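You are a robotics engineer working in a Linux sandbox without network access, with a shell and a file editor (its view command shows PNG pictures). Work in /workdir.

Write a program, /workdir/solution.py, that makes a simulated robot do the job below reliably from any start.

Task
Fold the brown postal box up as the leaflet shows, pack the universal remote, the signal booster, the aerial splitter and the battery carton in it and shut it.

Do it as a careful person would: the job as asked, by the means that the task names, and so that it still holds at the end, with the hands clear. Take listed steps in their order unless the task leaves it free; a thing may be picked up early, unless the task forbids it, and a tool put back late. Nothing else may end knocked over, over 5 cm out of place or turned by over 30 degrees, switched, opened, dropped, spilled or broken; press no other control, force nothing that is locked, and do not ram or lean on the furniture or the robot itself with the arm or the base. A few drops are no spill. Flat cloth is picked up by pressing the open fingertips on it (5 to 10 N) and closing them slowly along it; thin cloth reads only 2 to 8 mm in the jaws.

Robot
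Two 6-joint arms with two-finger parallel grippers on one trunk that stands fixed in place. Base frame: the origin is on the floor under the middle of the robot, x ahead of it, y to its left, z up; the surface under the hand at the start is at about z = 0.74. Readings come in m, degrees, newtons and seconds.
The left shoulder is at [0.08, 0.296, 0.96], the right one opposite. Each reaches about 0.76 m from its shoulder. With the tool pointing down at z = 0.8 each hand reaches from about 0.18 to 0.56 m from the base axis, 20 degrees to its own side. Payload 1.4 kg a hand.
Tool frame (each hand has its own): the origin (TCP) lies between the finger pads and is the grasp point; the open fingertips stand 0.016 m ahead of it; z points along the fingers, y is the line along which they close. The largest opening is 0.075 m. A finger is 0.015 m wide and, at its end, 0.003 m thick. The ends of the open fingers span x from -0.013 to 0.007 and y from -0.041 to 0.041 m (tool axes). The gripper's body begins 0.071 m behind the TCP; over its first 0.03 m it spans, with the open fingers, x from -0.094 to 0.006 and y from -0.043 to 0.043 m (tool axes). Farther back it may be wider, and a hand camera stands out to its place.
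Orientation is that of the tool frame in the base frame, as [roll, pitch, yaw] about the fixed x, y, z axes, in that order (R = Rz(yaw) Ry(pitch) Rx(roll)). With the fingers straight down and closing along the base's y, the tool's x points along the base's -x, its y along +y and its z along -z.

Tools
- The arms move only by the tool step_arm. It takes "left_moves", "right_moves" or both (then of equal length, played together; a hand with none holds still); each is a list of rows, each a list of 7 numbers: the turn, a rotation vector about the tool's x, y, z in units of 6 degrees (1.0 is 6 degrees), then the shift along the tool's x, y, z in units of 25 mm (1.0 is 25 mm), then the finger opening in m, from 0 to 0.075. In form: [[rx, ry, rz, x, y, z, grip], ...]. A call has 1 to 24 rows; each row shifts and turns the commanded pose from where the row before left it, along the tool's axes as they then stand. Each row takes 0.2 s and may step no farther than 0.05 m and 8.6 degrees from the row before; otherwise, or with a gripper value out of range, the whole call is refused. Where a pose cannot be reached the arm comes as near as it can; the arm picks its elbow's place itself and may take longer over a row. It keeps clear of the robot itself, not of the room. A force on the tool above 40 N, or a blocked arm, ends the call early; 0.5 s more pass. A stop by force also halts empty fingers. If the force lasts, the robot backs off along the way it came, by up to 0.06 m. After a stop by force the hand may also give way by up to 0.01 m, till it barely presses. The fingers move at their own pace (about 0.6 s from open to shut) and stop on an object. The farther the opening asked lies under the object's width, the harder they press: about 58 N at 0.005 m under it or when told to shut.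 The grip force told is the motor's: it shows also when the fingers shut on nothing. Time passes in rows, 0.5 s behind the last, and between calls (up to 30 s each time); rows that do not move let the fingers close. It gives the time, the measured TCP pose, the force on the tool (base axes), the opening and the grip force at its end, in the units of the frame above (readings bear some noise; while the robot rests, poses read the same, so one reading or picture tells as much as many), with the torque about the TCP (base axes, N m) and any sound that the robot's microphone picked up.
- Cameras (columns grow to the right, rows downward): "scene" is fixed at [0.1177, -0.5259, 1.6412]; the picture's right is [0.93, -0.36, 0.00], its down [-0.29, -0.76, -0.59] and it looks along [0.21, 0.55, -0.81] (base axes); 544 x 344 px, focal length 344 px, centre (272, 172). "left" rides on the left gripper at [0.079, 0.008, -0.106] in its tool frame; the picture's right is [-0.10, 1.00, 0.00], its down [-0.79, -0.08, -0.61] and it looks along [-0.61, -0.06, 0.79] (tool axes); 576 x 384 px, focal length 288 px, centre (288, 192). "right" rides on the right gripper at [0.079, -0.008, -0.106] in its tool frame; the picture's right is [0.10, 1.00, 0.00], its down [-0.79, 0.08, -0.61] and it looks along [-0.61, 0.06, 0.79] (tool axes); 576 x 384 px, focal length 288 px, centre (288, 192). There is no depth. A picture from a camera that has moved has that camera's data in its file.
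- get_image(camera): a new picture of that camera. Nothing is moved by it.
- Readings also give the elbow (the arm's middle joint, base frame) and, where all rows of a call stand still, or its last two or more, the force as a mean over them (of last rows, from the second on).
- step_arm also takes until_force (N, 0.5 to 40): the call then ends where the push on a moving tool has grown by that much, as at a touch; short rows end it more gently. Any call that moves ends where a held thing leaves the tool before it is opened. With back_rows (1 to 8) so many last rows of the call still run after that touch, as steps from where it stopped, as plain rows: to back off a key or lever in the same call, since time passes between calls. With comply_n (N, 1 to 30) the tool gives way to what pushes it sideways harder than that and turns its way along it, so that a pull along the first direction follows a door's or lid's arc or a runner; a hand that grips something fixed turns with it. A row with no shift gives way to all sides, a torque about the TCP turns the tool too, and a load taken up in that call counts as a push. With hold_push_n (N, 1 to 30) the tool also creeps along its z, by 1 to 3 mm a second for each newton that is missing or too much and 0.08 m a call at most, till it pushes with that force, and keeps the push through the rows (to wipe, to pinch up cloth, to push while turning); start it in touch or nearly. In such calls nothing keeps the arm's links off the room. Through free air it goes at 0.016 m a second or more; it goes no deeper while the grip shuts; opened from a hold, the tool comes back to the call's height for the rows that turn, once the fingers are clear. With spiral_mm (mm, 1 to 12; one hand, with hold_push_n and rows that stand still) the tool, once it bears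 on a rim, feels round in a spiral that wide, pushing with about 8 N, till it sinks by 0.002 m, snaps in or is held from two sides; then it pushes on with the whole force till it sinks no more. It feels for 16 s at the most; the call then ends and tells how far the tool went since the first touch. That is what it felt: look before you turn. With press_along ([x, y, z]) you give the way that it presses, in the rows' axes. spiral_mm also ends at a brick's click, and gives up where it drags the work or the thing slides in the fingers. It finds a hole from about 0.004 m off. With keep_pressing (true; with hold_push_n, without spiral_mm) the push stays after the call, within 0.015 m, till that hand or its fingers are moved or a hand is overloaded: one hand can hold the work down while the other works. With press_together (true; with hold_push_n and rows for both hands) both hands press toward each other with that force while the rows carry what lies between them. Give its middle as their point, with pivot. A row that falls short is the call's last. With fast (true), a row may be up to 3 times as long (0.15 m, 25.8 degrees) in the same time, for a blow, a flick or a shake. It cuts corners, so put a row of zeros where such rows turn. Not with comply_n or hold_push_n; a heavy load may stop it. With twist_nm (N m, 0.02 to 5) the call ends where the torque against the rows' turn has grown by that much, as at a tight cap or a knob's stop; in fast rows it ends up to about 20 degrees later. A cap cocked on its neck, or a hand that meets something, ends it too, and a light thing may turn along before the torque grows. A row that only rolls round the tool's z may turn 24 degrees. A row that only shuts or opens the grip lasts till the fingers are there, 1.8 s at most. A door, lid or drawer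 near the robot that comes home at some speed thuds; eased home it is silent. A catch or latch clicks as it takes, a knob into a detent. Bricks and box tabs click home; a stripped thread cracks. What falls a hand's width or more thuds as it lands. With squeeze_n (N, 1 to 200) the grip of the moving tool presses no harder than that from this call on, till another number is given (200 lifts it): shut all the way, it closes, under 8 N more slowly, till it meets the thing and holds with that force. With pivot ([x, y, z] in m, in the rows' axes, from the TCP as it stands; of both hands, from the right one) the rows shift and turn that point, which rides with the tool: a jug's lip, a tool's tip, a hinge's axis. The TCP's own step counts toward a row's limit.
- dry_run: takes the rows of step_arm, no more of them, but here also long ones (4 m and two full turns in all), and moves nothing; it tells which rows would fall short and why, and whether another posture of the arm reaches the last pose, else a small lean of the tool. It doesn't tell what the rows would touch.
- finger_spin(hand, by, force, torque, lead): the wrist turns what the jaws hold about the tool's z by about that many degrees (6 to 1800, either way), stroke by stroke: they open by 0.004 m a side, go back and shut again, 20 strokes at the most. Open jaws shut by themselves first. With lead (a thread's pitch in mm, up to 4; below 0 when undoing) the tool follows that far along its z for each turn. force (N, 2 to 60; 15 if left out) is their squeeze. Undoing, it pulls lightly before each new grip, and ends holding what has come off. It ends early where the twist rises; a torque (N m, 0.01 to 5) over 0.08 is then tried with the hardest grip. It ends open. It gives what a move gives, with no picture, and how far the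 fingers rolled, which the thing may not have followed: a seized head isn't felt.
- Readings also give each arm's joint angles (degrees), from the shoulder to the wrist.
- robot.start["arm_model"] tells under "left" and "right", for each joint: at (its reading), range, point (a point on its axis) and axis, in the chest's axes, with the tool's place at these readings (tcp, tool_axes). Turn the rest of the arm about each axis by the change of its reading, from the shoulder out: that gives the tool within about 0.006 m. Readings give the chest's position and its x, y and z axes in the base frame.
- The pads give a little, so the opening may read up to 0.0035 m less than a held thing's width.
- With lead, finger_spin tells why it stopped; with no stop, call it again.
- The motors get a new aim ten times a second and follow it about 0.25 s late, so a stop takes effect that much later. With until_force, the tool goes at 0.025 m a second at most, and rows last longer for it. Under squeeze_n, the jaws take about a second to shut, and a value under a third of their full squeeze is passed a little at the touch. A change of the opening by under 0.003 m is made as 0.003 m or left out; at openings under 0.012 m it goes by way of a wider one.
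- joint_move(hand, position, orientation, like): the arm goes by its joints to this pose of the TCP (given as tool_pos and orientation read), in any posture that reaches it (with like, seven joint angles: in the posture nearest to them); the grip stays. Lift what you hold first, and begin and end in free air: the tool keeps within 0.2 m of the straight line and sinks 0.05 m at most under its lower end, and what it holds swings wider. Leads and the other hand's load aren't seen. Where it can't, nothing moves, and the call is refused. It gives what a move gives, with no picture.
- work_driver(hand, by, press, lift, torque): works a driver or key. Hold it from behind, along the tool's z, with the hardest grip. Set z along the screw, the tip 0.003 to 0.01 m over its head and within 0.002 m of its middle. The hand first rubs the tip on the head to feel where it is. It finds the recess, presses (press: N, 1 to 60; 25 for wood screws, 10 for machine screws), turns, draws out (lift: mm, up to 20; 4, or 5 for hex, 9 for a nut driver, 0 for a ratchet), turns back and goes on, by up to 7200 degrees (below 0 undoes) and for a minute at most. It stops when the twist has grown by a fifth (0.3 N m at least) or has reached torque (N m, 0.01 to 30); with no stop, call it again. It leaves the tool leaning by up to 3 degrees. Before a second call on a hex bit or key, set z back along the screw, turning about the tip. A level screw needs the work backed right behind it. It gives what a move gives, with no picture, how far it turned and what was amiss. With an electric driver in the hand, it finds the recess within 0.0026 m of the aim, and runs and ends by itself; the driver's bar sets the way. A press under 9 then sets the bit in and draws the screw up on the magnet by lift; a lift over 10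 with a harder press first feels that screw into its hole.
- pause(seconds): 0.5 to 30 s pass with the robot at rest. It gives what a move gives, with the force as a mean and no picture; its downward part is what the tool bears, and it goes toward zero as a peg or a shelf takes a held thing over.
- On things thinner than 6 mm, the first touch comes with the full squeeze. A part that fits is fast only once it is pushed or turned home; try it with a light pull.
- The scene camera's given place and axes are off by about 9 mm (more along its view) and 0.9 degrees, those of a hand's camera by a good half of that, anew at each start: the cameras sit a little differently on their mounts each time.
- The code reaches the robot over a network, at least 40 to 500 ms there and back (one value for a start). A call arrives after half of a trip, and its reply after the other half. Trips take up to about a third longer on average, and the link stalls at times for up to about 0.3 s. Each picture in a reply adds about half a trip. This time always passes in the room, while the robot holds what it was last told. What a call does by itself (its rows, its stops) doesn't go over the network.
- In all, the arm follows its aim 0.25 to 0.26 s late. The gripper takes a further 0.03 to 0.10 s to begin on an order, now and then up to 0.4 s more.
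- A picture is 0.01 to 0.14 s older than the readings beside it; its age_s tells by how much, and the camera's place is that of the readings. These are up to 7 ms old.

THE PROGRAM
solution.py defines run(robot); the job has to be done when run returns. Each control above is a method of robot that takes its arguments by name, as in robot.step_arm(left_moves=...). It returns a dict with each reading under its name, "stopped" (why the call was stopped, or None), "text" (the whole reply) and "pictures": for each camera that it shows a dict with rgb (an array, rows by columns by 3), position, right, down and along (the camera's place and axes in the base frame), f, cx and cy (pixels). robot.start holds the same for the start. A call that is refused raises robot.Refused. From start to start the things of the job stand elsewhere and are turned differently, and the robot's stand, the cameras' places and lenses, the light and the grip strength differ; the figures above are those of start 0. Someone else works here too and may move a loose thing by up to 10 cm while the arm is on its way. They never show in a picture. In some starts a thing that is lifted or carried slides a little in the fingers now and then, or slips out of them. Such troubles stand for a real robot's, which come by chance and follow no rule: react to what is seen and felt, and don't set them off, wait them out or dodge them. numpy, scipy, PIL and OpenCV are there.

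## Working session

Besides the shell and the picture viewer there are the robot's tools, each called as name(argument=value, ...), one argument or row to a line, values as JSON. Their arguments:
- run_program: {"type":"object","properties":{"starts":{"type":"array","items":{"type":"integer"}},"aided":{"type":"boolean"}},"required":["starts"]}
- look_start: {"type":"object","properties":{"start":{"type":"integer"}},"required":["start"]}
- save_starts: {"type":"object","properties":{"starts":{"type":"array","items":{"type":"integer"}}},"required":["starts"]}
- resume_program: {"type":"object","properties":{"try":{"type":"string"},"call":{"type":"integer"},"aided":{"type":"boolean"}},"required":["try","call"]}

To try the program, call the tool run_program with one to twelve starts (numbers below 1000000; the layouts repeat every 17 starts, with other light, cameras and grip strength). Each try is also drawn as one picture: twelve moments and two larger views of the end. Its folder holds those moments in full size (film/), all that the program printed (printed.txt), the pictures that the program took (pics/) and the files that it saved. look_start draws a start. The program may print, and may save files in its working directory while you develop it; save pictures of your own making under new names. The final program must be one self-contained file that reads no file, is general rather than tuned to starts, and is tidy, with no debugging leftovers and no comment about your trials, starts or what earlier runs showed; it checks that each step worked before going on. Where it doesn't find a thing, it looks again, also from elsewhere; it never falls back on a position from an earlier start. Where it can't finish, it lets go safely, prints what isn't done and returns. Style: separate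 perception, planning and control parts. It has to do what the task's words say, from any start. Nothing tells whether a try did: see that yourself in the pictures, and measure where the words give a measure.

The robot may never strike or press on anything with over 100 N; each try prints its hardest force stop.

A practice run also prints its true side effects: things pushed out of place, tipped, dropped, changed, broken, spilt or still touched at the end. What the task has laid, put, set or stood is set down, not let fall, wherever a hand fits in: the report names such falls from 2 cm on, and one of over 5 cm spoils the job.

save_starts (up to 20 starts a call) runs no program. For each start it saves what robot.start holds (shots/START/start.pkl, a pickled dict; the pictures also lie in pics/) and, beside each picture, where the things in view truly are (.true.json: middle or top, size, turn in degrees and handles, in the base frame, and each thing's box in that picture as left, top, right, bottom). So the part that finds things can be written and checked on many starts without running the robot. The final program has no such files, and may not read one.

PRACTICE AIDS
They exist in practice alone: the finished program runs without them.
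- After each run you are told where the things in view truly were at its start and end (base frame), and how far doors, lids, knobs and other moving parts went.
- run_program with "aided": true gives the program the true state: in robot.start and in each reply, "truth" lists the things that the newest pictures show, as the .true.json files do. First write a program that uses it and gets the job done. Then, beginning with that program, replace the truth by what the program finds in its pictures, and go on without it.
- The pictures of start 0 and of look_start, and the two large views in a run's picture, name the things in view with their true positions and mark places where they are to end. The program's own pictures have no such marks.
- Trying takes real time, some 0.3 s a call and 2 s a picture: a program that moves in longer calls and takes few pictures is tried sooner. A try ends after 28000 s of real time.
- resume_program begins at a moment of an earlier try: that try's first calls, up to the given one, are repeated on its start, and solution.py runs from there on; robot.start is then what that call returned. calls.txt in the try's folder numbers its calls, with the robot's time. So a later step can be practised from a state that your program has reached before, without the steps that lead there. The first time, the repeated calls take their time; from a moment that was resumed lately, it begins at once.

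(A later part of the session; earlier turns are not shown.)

View /workdir/tmp/v.png

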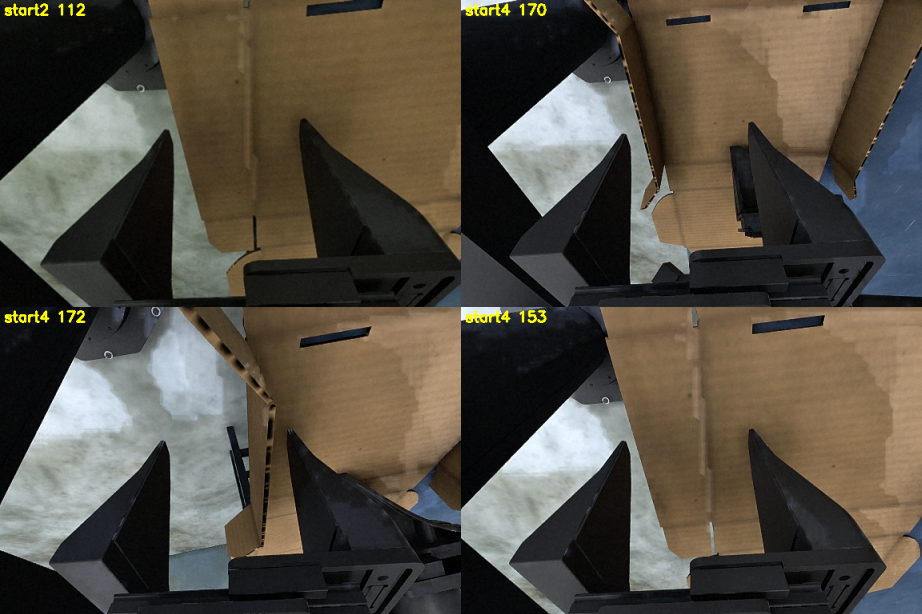

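```bash
cd /workdir && ls && wc -l src/*.py dev/*.py
```

```text
dev
pics
runs
shots
solution.py
src
start0
tmp
   186 src/control.py
   400 src/folding.py
    95 src/geometry.py
   145 src/handling.py
    39 src/job.py
   146 src/models.py
   390 src/perception.py
   225 src/planning.py
   127 src/surveying.py
    79 dev/bench.py
    59 dev/boxmodel.py
    73 dev/ctl.py
    19 dev/dbg.py
   105 dev/exp.py
    69 dev/kin.py
   245 dev/ops.py
   127 dev/rig.py
   121 dev/see.py
    12 dev/survey.py
    95 dev/wrap.py
  2757 total
```

```bash
cd /workdir && cat src/geometry.py src/models.py
```

```text
import re
from itertools import product

import cv2
import numpy as np
from scipy import ndimage
from scipy.spatial.transform import Rotation

# ======================================================================================================================
# Geometry
# ======================================================================================================================

MM = 0.001
EX, EY, EZ = np.eye(3)


def vec(x=0.0, y=0.0, z=0.0):
    return np.array([x, y, z], float)


def unit(v):
    return np.asarray(v, float) / np.linalg.norm(v)


def cos_sin(degrees):
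    return np.cos(np.radians(degrees)), np.sin(np.radians(degrees))


def wrap(degrees, period=360):
    return (degrees + period / 2) % period - period / 2


def heading(v):
    return np.degrees(np.arctan2(v[1], v[0]))


def exp_rot(degrees):
    return cv2.Rodrigues(np.radians(np.asarray(degrees, float)))[0]


def log_rot(R):
    return Rotation.from_matrix(R).as_rotvec(degrees=True)


def rot(axis, degrees):
    return exp_rot(np.asarray(axis, float) * degrees)


def pose(p, R):
    T = np.eye(4)
    T[:3, :3], T[:3, 3] = R, p
    return T


def inv(T):
    return pose(-T[:3, :3].T @ T[:3, 3], T[:3, :3].T)


def apply(T, points):
    return np.asarray(points, float) @ T[:3, :3].T + T[:3, 3]


def shifted(T, by):
    return pose(T[:3, 3] + by, T[:3, :3])


def blend(A, B, t):
    return pose(A[:3, 3] + t * (B[:3, 3] - A[:3, 3]), A[:3, :3] @ exp_rot(t * log_rot(A[:3, :3].T @ B[:3, :3])))


def gap(A, B):
    """The distance and the angle between two poses."""
    cosine = (np.trace(A[:3, :3].T @ B[:3, :3]) - 1) / 2
    return np.linalg.norm(A[:3, 3] - B[:3, 3]), np.degrees(np.arccos(np.clip(cosine, -1, 1)))


def within(outline, points):
    """Which of the points lie in the polygon."""
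    a, b = outline, np.roll(outline, -1, 0)
    x, y = points[..., 0, None], points[..., 1, None]
    crosses = (a[:, 1] > y) != (b[:, 1] > y)
    at = a[:, 0] + (y - a[:, 1]) * (b[:, 0] - a[:, 0]) / np.where(a[:, 1] == b[:, 1], 1, b[:, 1] - a[:, 1])
    return (crosses & (x < at)).sum(-1) % 2 == 1


def least_squares(residuals, x, count, scale, rounds=3):
    """Gauss-Newton; outliers among the first `count` residuals lose their weight. Returns x and its covariance."""
    for _ in range(rounds):
        r = residuals(x)
        J = np.stack([(residuals(x + 1e-3 * e) - r) / 1e-3 for e in np.eye(len(x))], 1)
        weight = np.ones(len(r))
        weight[:count] = 1 / (1 + (r[:count] / scale) ** 2)
        H = J.T @ (J * weight[:, None])
        x = x - np.linalg.solve(H, J.T @ (weight * r))
    return x, np.linalg.inv(H)
from geometry import *

# ======================================================================================================================
# Models of the arms, the box and the things to pack
# ======================================================================================================================

TABLE = 0.74
SIDE = {'left': 1.0, 'right': -1.0}
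UPPER_ARM, FOREARM, FOREARM_BEND, WRIST, HAND, HAND_OFFSET = 0.264, 0.2523, 13.76, 0.074, 0.167, 0.044
JOINT_LIMITS = np.array([[-148, 173], [-88, 118], [FOREARM_BEND + 15, 175], [-88, 88], [2, 178], [-118, 118]])
JOINT_STIFFNESS = np.array([300, 300, 300, 15, 15, 6.0])    # N m per radian
JOINT_GIVE = np.array([0, 1.2, 2.0, 5.0, 7.0, 8.0])         # degrees per m of the hand's lever
HAND_MASS_CENTRE = vec(-0.025, 0, -0.11)
OPEN = 0.075
TIP = vec(z=0.016)                                          # the end of the shut fingers in the tool frame


def shoulder(hand):
    return vec(0.06, 0.3 * SIDE[hand], 0.96)


def forward(hand, q):
    """The tool's pose for six joint angles."""
    s = SIDE[hand]
    base = rot(EZ, -s * q[0])
    wrist = base @ rot(EY, q[1] + q[2] + q[3])
    R = wrist @ rot(EX, -s * (q[4] - 90)) @ rot(EZ, -s * q[5])
    arm = 0.02 * EX + UPPER_ARM * rot(EY, q[1])[:, 2] + FOREARM * rot(EY, q[1] + q[2] - FOREARM_BEND)[:, 2]
    return pose(shoulder(hand) + base @ arm + WRIST * wrist[:, 2] + HAND * R[:, 2] + HAND_OFFSET * R[:, 0], R)


def inverse(hand, T):
    """The elbow-up joint angles for a tool pose, or None where it is too far."""
    s, R = SIDE[hand], T[:3, :3]
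    knuckle = T[:3, 3] - HAND * R[:, 2] - HAND_OFFSET * R[:, 0] - shoulder(hand)
    local = rot(EZ, -heading(knuckle)) @ R
    sideways = -np.degrees(np.arcsin(np.clip(local[1, 2], -1, 1)))
    pitch = np.degrees(np.arctan2(local[0, 2], local[2, 2])) % 360
    roll = heading(((rot(EY, pitch) @ rot(EX, sideways)).T @ local)[:, 0])
    up, out = knuckle[2] - WRIST * cos_sin(pitch)[0], np.hypot(*knuckle[:2]) - 0.02 - WRIST * cos_sin(pitch)[1]
    cosine = (out ** 2 + up ** 2 - UPPER_ARM ** 2 - FOREARM ** 2) / (2 * UPPER_ARM * FOREARM)
    if abs(cosine) > 1:
        return None
    bend = np.degrees(np.arccos(cosine))
    lean = heading((up, out)) - heading((UPPER_ARM + FOREARM * cosine, FOREARM * cos_sin(bend)[1]))
    elbow = bend + FOREARM_BEND
    return np.array([-s * heading(knuckle), lean, elbow, pitch - lean - elbow, 90 - s * sideways, -s * roll])


def joint_margin(hand, T):
    """How many degrees the joints stay from their limits at this pose."""
    q = inverse(hand, T)
    return -99.0 if q is None else min((q - JOINT_LIMITS[:, 0]).min(), (JOINT_LIMITS[:, 1] - q).min())


def jacobian(hand, q):
    T = forward(hand, q)
    moved = [forward(hand, q + 1e-3 * e) for e in np.eye(6)]
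    return np.array([np.r_[U[:3, 3] - T[:3, 3], np.radians(log_rot(U[:3, :3] @ T[:3, :3].T))]
                     for U in moved]).T / np.radians(1e-3)


def sag(hand, q):
    """By how many degrees the hand's weight bends each joint beyond its reading."""
    return JOINT_GIVE * (jacobian(hand, q).T @ np.r_[-EZ, np.cross(forward(hand, q)[:3, :3] @ HAND_MASS_CENTRE, -EZ)])


# The box frame has its origin under the middle of the floor, y toward the lid and x toward the robot, so it is
# left-handed where the lid lies to the robot's left. Places in it are given in mm. Panels marked + are the near ones.
CARD = 3.0


def blank_panels():
    """name: (parent, a point of its crease, the crease's axis, outline) on the flat blank, in m."""
    def both(half):
        return half + [(-x, y) for x, y in reversed(half)]

    panels = {
        'floor': (None, (0, 0), EX, both([(103, -81.7), (103, 81.6)])),
        'front': ('floor', (0, -81.7), -EX, both([(103, -130.7), (103, -81.7)])),
        'rim': ('front', (0, -130.7), -EX, both([(99, -137.5), (99, -130.7)])),
        'inner': ('rim', (0, -137.5), -EX,
                  both([(39, -185.3), (41, -188.3), (71, -188.3), (73, -185.3), (96.1, -185.3), (98.9, -137.5)])),
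        'back': ('floor', (0, 81.6), EX, both([(103, 81.6), (103, 130.6)])),
        'lid': ('back', (0, 130.6), EX, both([(96.8, 130.6), (96.8, 283.5)])),
        'flap': ('lid', (0, 283.5), EX, both([(92.7, 283.5), (80.8, 325)])),
    }
    for s, tag in ((1, '+'), (-1, '-')):
        for name, parent, (x, y), axis, outline in (
                ('side', 'floor', (101.5, 0), -s * EY, [(101.5, -78.3), (150.8, -78.3), (150.8, 78.3), (101.5, 78.3)]),
                ('front ear', 'side' + tag, (0, -78.3), -EX,
                 [(104, -139), (138.6, -139), (148.8, -118.7), (148.8, -78.3), (104, -78.3)]),
                ('back ear', 'side' + tag, (0, 78.3), EX,
                 [(104, 78.3), (149, 78.3), (149, 114.6), (138.9, 134.8), (104, 134.7)]),
                ('wing', 'lid', (96.8, 0), -s * EY,
                 [(96.8, 136), (112.6, 142.6), (125.5, 157.7), (138.4, 181.7), (138.4, 261.5), (96.8, 278.2)])):
            panels[name + tag] = (parent, (s * x, y), axis, [(s * u, v) for u, v in outline][::s])
    return {name: (parent, vec(*crease, CARD / 2) * MM, axis, np.array(outline) * MM)
            for name, (parent, crease, axis, outline) in panels.items()}


PANELS = blank_panels()
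FLAT = dict.fromkeys(PANELS, 0.0)


def named(panel, s):
    return panel + ('+' if s > 0 else '-')


def panel_poses(folds):
    """Where each panel's flat coordinates lie in the box frame, for the given fold angles."""
    poses = {}
    for name, (parent, crease, axis, _) in PANELS.items():
        R = rot(axis, folds[name])
        poses[name] = poses[parent] @ pose(crease - R @ crease, R) if parent else np.eye(4)
    return poses


def box_frame(x, y, lid_heading):
    """The box frame for the middle of the floor and the direction in which the lid lies."""
    toward_lid = rot(EZ, lid_heading)[:, 0]
    across = np.cross(toward_lid, EZ)
    return pose([x, y, TABLE], np.c_[across if across[0] < 0 else -across, toward_lid, EZ])


def block(x, y, low, high):
    return np.array([(i * x / 2, j * y / 2, z) for i in (-1, 1) for j in (-1, 1) for z in (low, high)]) * MM


def lying(x, y, yaw, level=TABLE):
    return pose([x, y, level], rot(EZ, yaw))


class Thing:
    """A thing to pack. The jaws close along its y; `seen` is the part that has its colour, `slot` its place in the box."""

    def __init__(self, size, seen, squeeze, slot, nudge):
        self.size, self.seen, self.squeeze, self.slot, self.nudge = vec(*size) * MM, block(*seen), squeeze, slot, nudge


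THINGS = {
    'universal remote': Thing((140, 41, 19), (135, 40, 0, 18), 25, (0, -31), 0),
    'battery carton': Thing((31, 54, 16), (31, 54, 0, 16), 8, (18.5, 29), 0),
    'signal booster': Thing((92, 46, 22), (74, 46, 0, 22), 25, (-43, 29), -6),
    'aerial splitter': Thing((46, 48, 17), (20, 40, 16.5, 17), 25, (61, 29), 6),
}
```

```bash
cd /workdir && cat src/perception.py
```

```text
from models import *

# ======================================================================================================================
# Perception
# ======================================================================================================================


class Shot:
    """A picture with its camera's data and, from a hand's camera, the joint angles at which it was taken."""

    def __init__(self, name, picture, given_mount=None):
        self.name, self.rgb = name, picture['rgb']
        self.f, self.centre = picture['f'], np.array([picture['cx'], picture['cy']]) - 0.5
        U, _, V = np.linalg.svd(np.c_[picture['right'], picture['down'], picture['along']])
        self.camera = pose(picture['position'], U @ V)
        self.gains = np.ones(3)
        if given_mount is not None:
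            self.joints, self.given_mount = inverse(name, self.camera @ inv(given_mount)), given_mount

    def project(self, camera, points):
        d = apply(inv(camera), points)
        return d[..., :2] / np.maximum(d[..., 2:], 1e-3) * self.f + self.centre

    def rays(self, camera, pixels):
        d = (np.asarray(pixels, float) - self.centre) / self.f
        return np.concatenate([d, np.ones(d.shape[:-1] + (1,))], -1) @ camera[:3, :3].T

    def colours(self, blur=0.0):
        rgb = self.rgb.astype(np.float32) * self.gains.astype(np.float32)
        return cv2.GaussianBlur(rgb, (0, 0), blur) if blur else rgb

    def chroma(self):
        """Red against blue, green against both, and brightness."""
        rgb = self.colours(0.7)
        total = rgb.sum(2)
        return (rgb[..., 0] - rgb[..., 2]) / (total + 10), (3 * rgb[..., 1] - total) / (total + 10), total

    def card_and_table(self):
        warm, green, total = self.chroma()
        plain = (np.abs(green) < 0.08) & (total > 70)
        return plain & (warm > 0.09) & (warm < 0.3), plain & (warm < -0.06) & (warm > -0.27)


def white_balance(shots):
    """Gains that make the mean of the card's brown and the table's blue grey."""
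    masks = [shot.card_and_table() for shot in shots]
    brown, blue = (np.vstack([shot.rgb[mask[k]][::7] for shot, mask in zip(shots, masks)]) + 1.0 for k in (0, 1))
    if min(len(brown), len(blue)) < 200:
        return np.ones(3)
    cast = sum(np.median(np.log(rgb) - np.log(rgb).mean(1, keepdims=True), 0) for rgb in (brown, blue)) / 2
    return np.exp(-cast)


# ---- The table, seen from above --------------------------------------------------------------------------------------

CELL = 0.003
MAP_ORIGIN = np.array([-0.05, -0.85])
MAP = MAP_ORIGIN + CELL * np.moveaxis(np.mgrid[:370, :567], 0, -1)


def from_above(shot, image, places, height):
    """An image of the shot's size, sampled where these places at that height appear in it; 0 outside."""
    points = np.concatenate([places, np.full(places.shape[:-1] + (1,), height)], -1)
    pixels = shot.project(shot.camera, points).astype(np.float32)
    return cv2.remap(image.astype(np.float32), pixels[..., 0], pixels[..., 1], cv2.INTER_LINEAR)


def table_map(shots):
    """For each cell of the map, how often it was seen as card and how often as table."""
    return sum(from_above(shot, np.dstack(shot.card_and_table()), MAP, TABLE) for shot in shots)


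def find_box(shots, folds, lid_headings):
    """The box frame at which the box's shadow from above fits the brown on the table best, and how well (about 1)."""
    card, table = np.moveaxis(table_map(shots), -1, 0)
    evidence = cv2.copyMakeBorder(np.clip(card - table, -1, 1), 60, 60, 0, 0, cv2.BORDER_CONSTANT)
    corners = [apply(T, np.c_[PANELS[name][3], 0 * PANELS[name][3][:, 0]]) for name, T in panel_poses(folds).items()]
    half, best = 130, (None, -np.inf)
    for lid_heading in lid_headings:
        R = box_frame(0, 0, lid_heading)[:3, :3]
        shape = np.zeros((2 * half + 1,) * 2, np.uint8)
        for outline in corners:
            cv2.fillPoly(shape, [np.round((outline @ R.T)[:, 1::-1] / CELL + half).astype(np.int32)], 1)
        template = 2.0 * shape - cv2.dilate(shape, np.ones((15, 15)))
        _, score, _, (j, i) = cv2.minMaxLoc(cv2.matchTemplate(evidence, template.astype(np.float32), cv2.TM_CCORR))
        if score / shape.sum() > best[1]:
            best = box_frame(*(MAP_ORIGIN + CELL * np.array([i + half - 60, j + half])), lid_heading), score / shape.sum()
    return best


def fit_line(points):
    """The nearly straight ahead facing line x = a + b y that most points lie on: a, b and those points."""
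    slopes = np.linspace(-0.45, 0.45, 61)
    rests = points[:, 0] - slopes[:, None] * points[:, 1]
    near = np.abs(rests[:, :, None] - rests[:, None, :]) < 0.006
    k, i = np.unravel_index(near.sum(2).argmax(), rests.shape)
    b, a = np.polyfit(points[near[k, i], 1], points[near[k, i], 0], 1)
    return a, b, points[near[k, i]]


def find_table(shots):
    """How far ahead the table's near edge runs (None if unseen), and the cells of the map that lie well on its top."""
    card, table = np.moveaxis(table_map(shots) > 0.5, -1, 0)
    solid = cv2.morphologyEx((card | table).astype(np.uint8), cv2.MORPH_OPEN, np.ones((25, 9)))
    first = solid.argmax(0)
    columns = [j for j in range(len(first)) if abs(MAP[0, j, 1]) < 0.55 and table[first[j] + 3, j]]
    if len(columns) < 30:
        return None, None
    edge = fit_line(MAP[first[columns], columns])[0]
    top = cv2.erode(cv2.morphologyEx(solid, cv2.MORPH_CLOSE, np.ones((35, 35))), np.ones((13, 13))) > 0
    return edge, top & (MAP[..., 0] > edge + 0.02)


def find_leaflet(shots, edge):
    """The two ends of the line on which the leaflet stands, or None."""
    votes = 0
    for shot in shots:
        (card, table), (warm, green, total) = shot.card_and_table(), shot.chroma()
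        if table.any():
            white = (np.abs(warm - 0.03) < 0.07) & (np.abs(green) < 0.06) & (total > 1.2 * np.median(total[table]))
            votes = votes + from_above(shot, 1.0 * white - table, MAP, TABLE)
    white = cv2.morphologyEx(((votes > 0.5) & (MAP[..., 0] > edge + 0.2)).astype(np.uint8), cv2.MORPH_OPEN, np.ones((3, 3)))
    count, labels, stats, _ = cv2.connectedComponentsWithStats(white)
    if count < 2 or stats[1:, cv2.CC_STAT_AREA].max() < 1000:
        return None
    sheet = labels == 1 + stats[1:, cv2.CC_STAT_AREA].argmax()
    columns = np.nonzero(sheet.any(0))[0]
    a, b, foot = fit_line(MAP[sheet.argmax(0)[columns], columns])
    run = max(np.split(foot[:, 1], 1 + np.nonzero(np.diff(foot[:, 1]) > 0.025)[0]), key=len)
    return np.array([[a + b * y, y] for y in (run[0], run[-1])])


# ---- The outline of the box, flat or folded --------------------------------------------------------------------------

def outline_samples():
    rows = []
    for k, (_, _, _, outline) in enumerate(PANELS.values()):
        for a, b in zip(outline, np.roll(outline, -1, 0)):
            length, t = np.linalg.norm(b - a), unit(b - a)
            if length > 0.012:
                rows += [[k, *(a + s * t), t[1], -t[0]] for s in np.linspace(0.003, length - 0.003, int(length / 0.004))]
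    rows = np.array(rows)
    return rows[:, 0].astype(int), rows[:, 1:3], rows[:, 3:]


EDGE_PANEL, EDGE_POINT, EDGE_NORMAL = outline_samples()


def meets_card(poses, origin, directions):
    """Which of the rays meet any panel."""
    met = np.zeros(len(directions), bool)
    for name, T in poses.items():
        o, d = apply(inv(T), origin), directions @ T[:3, :3]
        for z in (0, CARD * MM):
            t = (z - o[2]) / np.where(np.abs(d[:, 2]) < 1e-9, 1e-9, d[:, 2])
            met |= (t > 0) & within(PANELS[name][3], o[:2] + t[:, None] * d[:, :2])
    return met


def placed(poses, panel, points):
    T = np.array(list(poses.values()))[panel]
    return np.einsum('nij,nj->ni', T[:, :3, :3], points) + T[:, :3, 3]


def silhouette(shot, camera, folds):
    """Points of the card's outline against its surroundings: panel, flat place, pixel and outward normal."""
    poses = panel_poses(folds)
    T = np.array(list(poses.values()))[EDGE_PANEL]
    eye = np.einsum('nji,nj->ni', T[:, :3, :3], camera[:3, 3] - T[:, :3, 3])
    faces_eye = ((eye[:, :2] - EDGE_POINT) * EDGE_NORMAL).sum(1) > 0
    flat = np.c_[EDGE_POINT, np.where(faces_eye == (eye[:, 2] > 0), 0, CARD * MM)]
    outward = np.c_[EDGE_NORMAL, np.zeros(len(flat))]
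    u, along, out = (shot.project(camera, placed(poses, EDGE_PANEL, flat + 1e-4 * step))
                     for step in (0, np.cross(EZ, outward), outward))
    n = (along - u)[:, ::-1] * [1, -1] / np.maximum(np.linalg.norm(along - u, axis=1), 1e-9)[:, None]
    n *= np.sign((n * (out - u)).sum(1))[:, None]
    ahead = apply(inv(camera), placed(poses, EDGE_PANEL, flat))[:, 2] > 0.04
    keep = np.nonzero(ahead & (u > 3).all(1) & (u < np.array(shot.rgb.shape[1::-1]) - 4).all(1))[0]
    for distance in (1.5, 5):
        keep = keep[~meets_card(poses, camera[:3, 3], shot.rays(camera, u[keep] + distance * n[keep]))]
    return EDGE_PANEL[keep], flat[keep], u[keep], n[keep]


def find_steps(shot, u, n, reach):
    """Along each normal, the step from the card's brown to the table's blue: its offset, and whether there is one."""
    s = np.arange(-reach - 3, reach + 3.01, 0.5)
    at = np.moveaxis(u[:, None] + n[:, None] * s[None, :, None], -1, 0)[::-1]
    rgb = shot.colours()
    warm = ndimage.map_coordinates(rgb[..., 0] - rgb[..., 2], at, order=1)
    hue = warm / (ndimage.map_coordinates(rgb.sum(2), at, order=1) + 40)
    step = (warm[:, 4:-8] - warm[:, 8:-4]) * ((hue[:, :-12] > 0.07) & (hue[:, 12:] < -0.06))
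    i, best = np.arange(len(u)), step.argmax(1)
    found = (step[i, best] > 10) & (best > 0) & (best < step.shape[1] - 1)
    k = np.clip(best, 1, step.shape[1] - 2)
    bend = np.minimum(step[i, k - 1] - 2 * step[i, k] + step[i, k + 1], -1e-3)
    return s[6:-6][k] + 0.5 * np.clip(0.5 * (step[i, k - 1] - step[i, k + 1]) / bend, -1, 1), found


class OutlineFit:
    """Refines the box frame, the camera's pose and the fold angles on the card's outline in one picture.

    slide and play tell how far (m, degrees) the box and the camera may be off, doubts how far each fold may be.
    """

    def __init__(self, shot, camera, box, folds, doubts, slide, play, reaches):
        loose = [name for name in doubts if doubts[name] > 0]
        spread = np.r_[slide[0], slide[0], slide[1], np.repeat(play, 3), [doubts[name] for name in loose]]

        def state(x):
            x = x * spread
            return (box @ pose(vec(*x[:2]), rot(EZ, x[2])), camera @ pose(x[3:6], exp_rot(x[6:9])),
                    {**folds, **{name: folds[name] + change for name, change in zip(loose, x[9:])}})

        def view(x):
            frame, eye, bent = state(x)
            return inv(frame) @ eye, bent

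        def residuals(x):
            eye, bent = view(x)
            return np.r_[((shot.project(eye, placed(panel_poses(bent), panel, flat)) - seen) * n).sum(1) / 1.5, x]

        x = np.zeros(len(spread))
        for reach in reaches:
            panel, flat, u, normals = silhouette(shot, *view(x))
            offset, found = find_steps(shot, u, normals, reach)
            panel, flat, n, seen = panel[found], flat[found], normals[found], (u + normals * offset[:, None])[found]
            x, covariance = least_squares(residuals, x, len(n), reach / 5)
        self.box, self.camera, self.folds = state(x)
        covariance = covariance * np.outer(spread, spread)
        self.camera_covariance = covariance[3:9, 3:9]
        self.doubts = {**doubts, **dict(zip(loose, np.sqrt(np.diag(covariance)[9:])))}
        self.support = int((np.abs(residuals(x)[:len(n)]) < 0.8).sum())
        card, table = shot.card_and_table()
        inner, outer = (np.moveaxis(u + k * normals, -1, 0)[::-1] for k in (-2.5, 5))
        self.against = int((ndimage.map_coordinates(table, inner, order=0) | ndimage.map_coordinates(card, outer, order=0)).sum())
        self.merit = self.support - self.against - x @ x / 2


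# ---- Calibration -----------------------------------------------------------------------------------------------------

FINGER_ENDS = np.array([(0.007, -0.0385, 0.0135), (0.007, 0.0385, 0.0135)])
CALIBRATION_SPREAD = np.array([1, 1, 1, 2.5, 2.5, 2.5, 0.005, 0.005, 0.008, 0.5, 0.5, 0.5])
ARM_PLAY = np.diag(np.repeat([0.0006, 0.2], 3) ** 2)


def find_finger_ends(shots):
    """The pixels of the open fingers' ends, which stay dark in all of a hand's pictures."""
    brightest = cv2.GaussianBlur(np.max([shot.rgb.max(2) for shot in shots], 0).astype(np.float32), (0, 0), 0.6)
    ends = []
    for u, v in shots[0].project(shots[0].given_mount, FINGER_ENDS).astype(int):
        window = brightest[v - 28:v + 45, u - 28:u + 28]
        level = 0.4 * np.percentile(window[-12:], 15) + 0.6 * np.median(window[:12])
        dark = cv2.resize(window, None, fx=4, fy=4, interpolation=cv2.INTER_CUBIC) < level
        _, labels = cv2.connectedComponents(dark.astype(np.uint8))
        rows, columns = np.nonzero(labels == np.bincount(labels[-1][dark[-1]], minlength=1).argmax())
        ends.append([u - 28.375 + columns[rows < rows.min() + 6].mean() / 4, v - 28.5 + rows.min() / 4])
    return np.array(ends)


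def calibrate(shots, box):
    """From both hands' pictures of the flat blank: the box frame, each arm's joint offsets and camera mount, and
    how many pictures agree with that for the hand that has fewer."""
    own = {hand: [shot for shot in shots if shot.name == hand] for hand in SIDE}
    ends = {hand: find_finger_ends(own[hand]) for hand in SIDE}

    def state(x):
        errors = dict(zip(SIDE, x[3:].reshape(2, 12) * CALIBRATION_SPREAD))
        return (box @ pose(vec(*x[:2]) * 0.05, rot(EZ, 10 * x[2])),
                {hand: (e[:6], own[hand][0].given_mount @ pose(e[6:9], exp_rot(e[9:]))) for hand, e in errors.items()})

    def cameras(x):
        frame, arms = state(x)
        return [inv(frame) @ forward(shot.name, q + arms[shot.name][0]) @ arms[shot.name][1]
                for shot, q in zip(shots, joints)]

    def residuals(x):
        misses = [inv(fit.camera) @ camera for fit, camera in zip(fits, cameras(x))]
        views = [weight @ np.r_[miss[:3, 3], log_rot(miss[:3, :3])] for weight, miss in zip(weights, misses)]
        fingers = [(own[hand][0].project(mount, FINGER_ENDS) - ends[hand]).ravel() * 3
                   for hand, (_, mount) in state(x)[1].items()]
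        return np.concatenate(views + fingers + [x])

    joints = [shot.joints + sag(shot.name, shot.joints) for shot in shots]
    x = np.zeros(27)
    for play, reaches in (((0.012, 3.0), (36, 24, 14, 8, 4, 3)), ((0.006, 1.5), (14, 8, 4, 3))):
        fits = [OutlineFit(shot, camera, np.eye(4), FLAT, {}, (0, 0), play, reaches)
                for shot, camera in zip(shots, cameras(x))]
        weights = [np.linalg.cholesky(np.linalg.inv(fit.camera_covariance + ARM_PLAY)).T for fit in fits]
        x, _ = least_squares(residuals, x, 6 * len(shots), 2.5, rounds=5)
    agree = [shot.name for shot, fit, camera in zip(shots, fits, cameras(x))
             if fit.support > 40 + 3 * fit.against and gap(fit.camera, camera)[0] < 0.005]
    return (*state(x), min(agree.count(hand) for hand in SIDE))


# ---- The things to pack ----------------------------------------------------------------------------------------------

def find_gripper(shots):
    """The pixels that the open gripper covers: those that are dark in all of a hand's pictures."""
    brightest = cv2.GaussianBlur(np.max([shot.rgb.max(2) for shot in shots], 0), (0, 0), 1.0)
    dark = brightest < 0.62 * np.median(brightest[:120])
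    _, labels = cv2.connectedComponents(dark.astype(np.uint8))
    covered = (dark & np.isin(labels, labels[-1])).astype(np.uint8)
    return cv2.dilate(cv2.morphologyEx(covered, cv2.MORPH_CLOSE, np.ones((11, 11))), np.ones((7, 7))) > 0


def thing_mask(shot, name):
    """The pixels that have the colour by which a thing is known."""
    r, g, b = np.moveaxis(shot.colours(0.5), -1, 0) + 4
    if name == 'battery carton':
        return r > 2.1 * np.maximum(g, b)
    if name == 'aerial splitter':
        count, blobs = cv2.connectedComponents(((g > 0.7 * r) & (r > 0.9 * g) & (g > 2.0 * b)).astype(np.uint8))
        label_hue = np.r_[9, ndimage.median(g / r, blobs, np.arange(1, count + 1))[:-1]]
        return g / r > np.maximum(label_hue - 0.04, 0.77)[blobs]      # the brass connectors are a little redder
    if name == 'signal booster':
        return (b > 2.5 * r) & (b > 1.45 * g)
    surroundings = np.logical_or(*shot.card_and_table())
    level = np.median((r + g + b)[surroundings]) if surroundings.any() else 0
    return (b < 1.38 * r) & (r < 1.25 * b) & (g < 1.25 * r) & (r + g + b < 0.68 * level)


def is_remote(shot, blob, blind):
    """Whether a dark blob has coloured keys and lies on the table or the card."""
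    r, g, b = (shot.colours()[blob] + 4).T
    grown = [cv2.dilate(blob.astype(np.uint8), np.ones((k, k))) > 0 for k in (7, 13)]
    around = np.logical_or(*shot.card_and_table())[grown[1] & ~grown[0] & ~blind]
    return (r > 1.5 * g).sum() > 1 and ((g > 1.15 * r) & (g > 1.15 * b)).any() and around.sum() > 0.5 * len(around)


def on_table(place):
    return 120 < place[0] < 950 and abs(place[1]) < 700


class Sighting:
    """Where a thing lies, how well its shape fitted, the share of it that was in view and its area in pixels."""

    def __init__(self, overlap, place, share, area):
        self.overlap, self.place, self.share = overlap, place, min(share, 1.0)
        self.quality = np.sqrt(area) * (overlap * self.share) ** 4


def find_thing(shot, name, hidden=None, level=TABLE):
    """The best sighting in one picture of a thing that lies flat at that level, or None."""
    thing = THINGS[name]
    blind = np.zeros(shot.rgb.shape[:2], bool) if hidden is None else hidden.copy()
    blind[[0, -1]] = blind[:, [0, -1]] = True
    near_blind = cv2.dilate(blind.astype(np.uint8), np.ones((5, 5))) > 0
    mask = (thing_mask(shot, name) & ~blind).astype(np.uint8)
    mask = cv2.morphologyEx(mask, cv2.MORPH_CLOSE, np.ones((1, 1) if name == 'aerial splitter' else (5, 5)))

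    def hull(x):
        corners = shot.project(shot.camera, apply(lying(x[0] * MM, x[1] * MM, x[2], level), thing.seen))
        return cv2.convexHull(corners.astype(np.float32))[:, 0], corners

    def filled(polygon):
        return cv2.fillConvexPoly(np.zeros_like(mask), np.round(polygon * 16).astype(np.int32), 1, shift=4) > 0

    def residuals(x):
        corners = hull(x)[1]
        a = corners[cv2.convexHull(corners.astype(np.float32), returnPoints=False)[:, 0]]
        sides = np.roll(a, -1, 0) - a
        normals = sides[:, ::-1] * [1, -1] / np.linalg.norm(sides, axis=1)[:, None]
        return np.r_[((rim[:, None] - a) * normals).sum(2).max(1) + 0.5, (x - guess) / 30]

    best = None
    for contour in cv2.findContours(mask, cv2.RETR_EXTERNAL, cv2.CHAIN_APPROX_NONE)[0]:
        if len(contour) < 16:
            continue
        pixels = contour[:, 0]
        rays = shot.rays(shot.camera, pixels)
        if rays[:, 2].max() > -0.2:
            continue
        spots = shot.camera[:2, 3] + rays[:, :2] * (level + thing.seen[:, 2].mean() - shot.camera[2, 3]) / rays[:, 2:]
        middle, size, angle = cv2.minAreaRect((spots / MM).astype(np.float32))
        if not 0.5 < max(size) * MM / np.ptp(thing.seen, axis=0).max() < 2.2:
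            continue
        blob = filled(cv2.convexHull(pixels)[:, 0]) & ~blind
        rim = pixels[~near_blind[pixels[:, 1], pixels[:, 0]]][::max(1, len(pixels) // 120)]
        if len(rim) < 12 or not on_table(middle) or name == 'universal remote' and not is_remote(shot, blob, blind):
            continue
        for turn in (0, 45, 90, 135):
            guess = x = np.array([*middle, angle + turn])
            for scale in (4.0, 1.0):
                x, _ = least_squares(residuals, x, len(rim), scale, rounds=4)
            model = filled(hull(x)[0]) & ~blind
            overlap = (model & blob).sum() / (model | blob).sum()
            if overlap > (best[0] if best else 0.5):
                place = lying(x[0] * MM, x[1] * MM, x[2], level)
                best = overlap, place, model.sum() / cv2.contourArea(hull(x)[0]), model.sum()
    return best and Sighting(*best)
```

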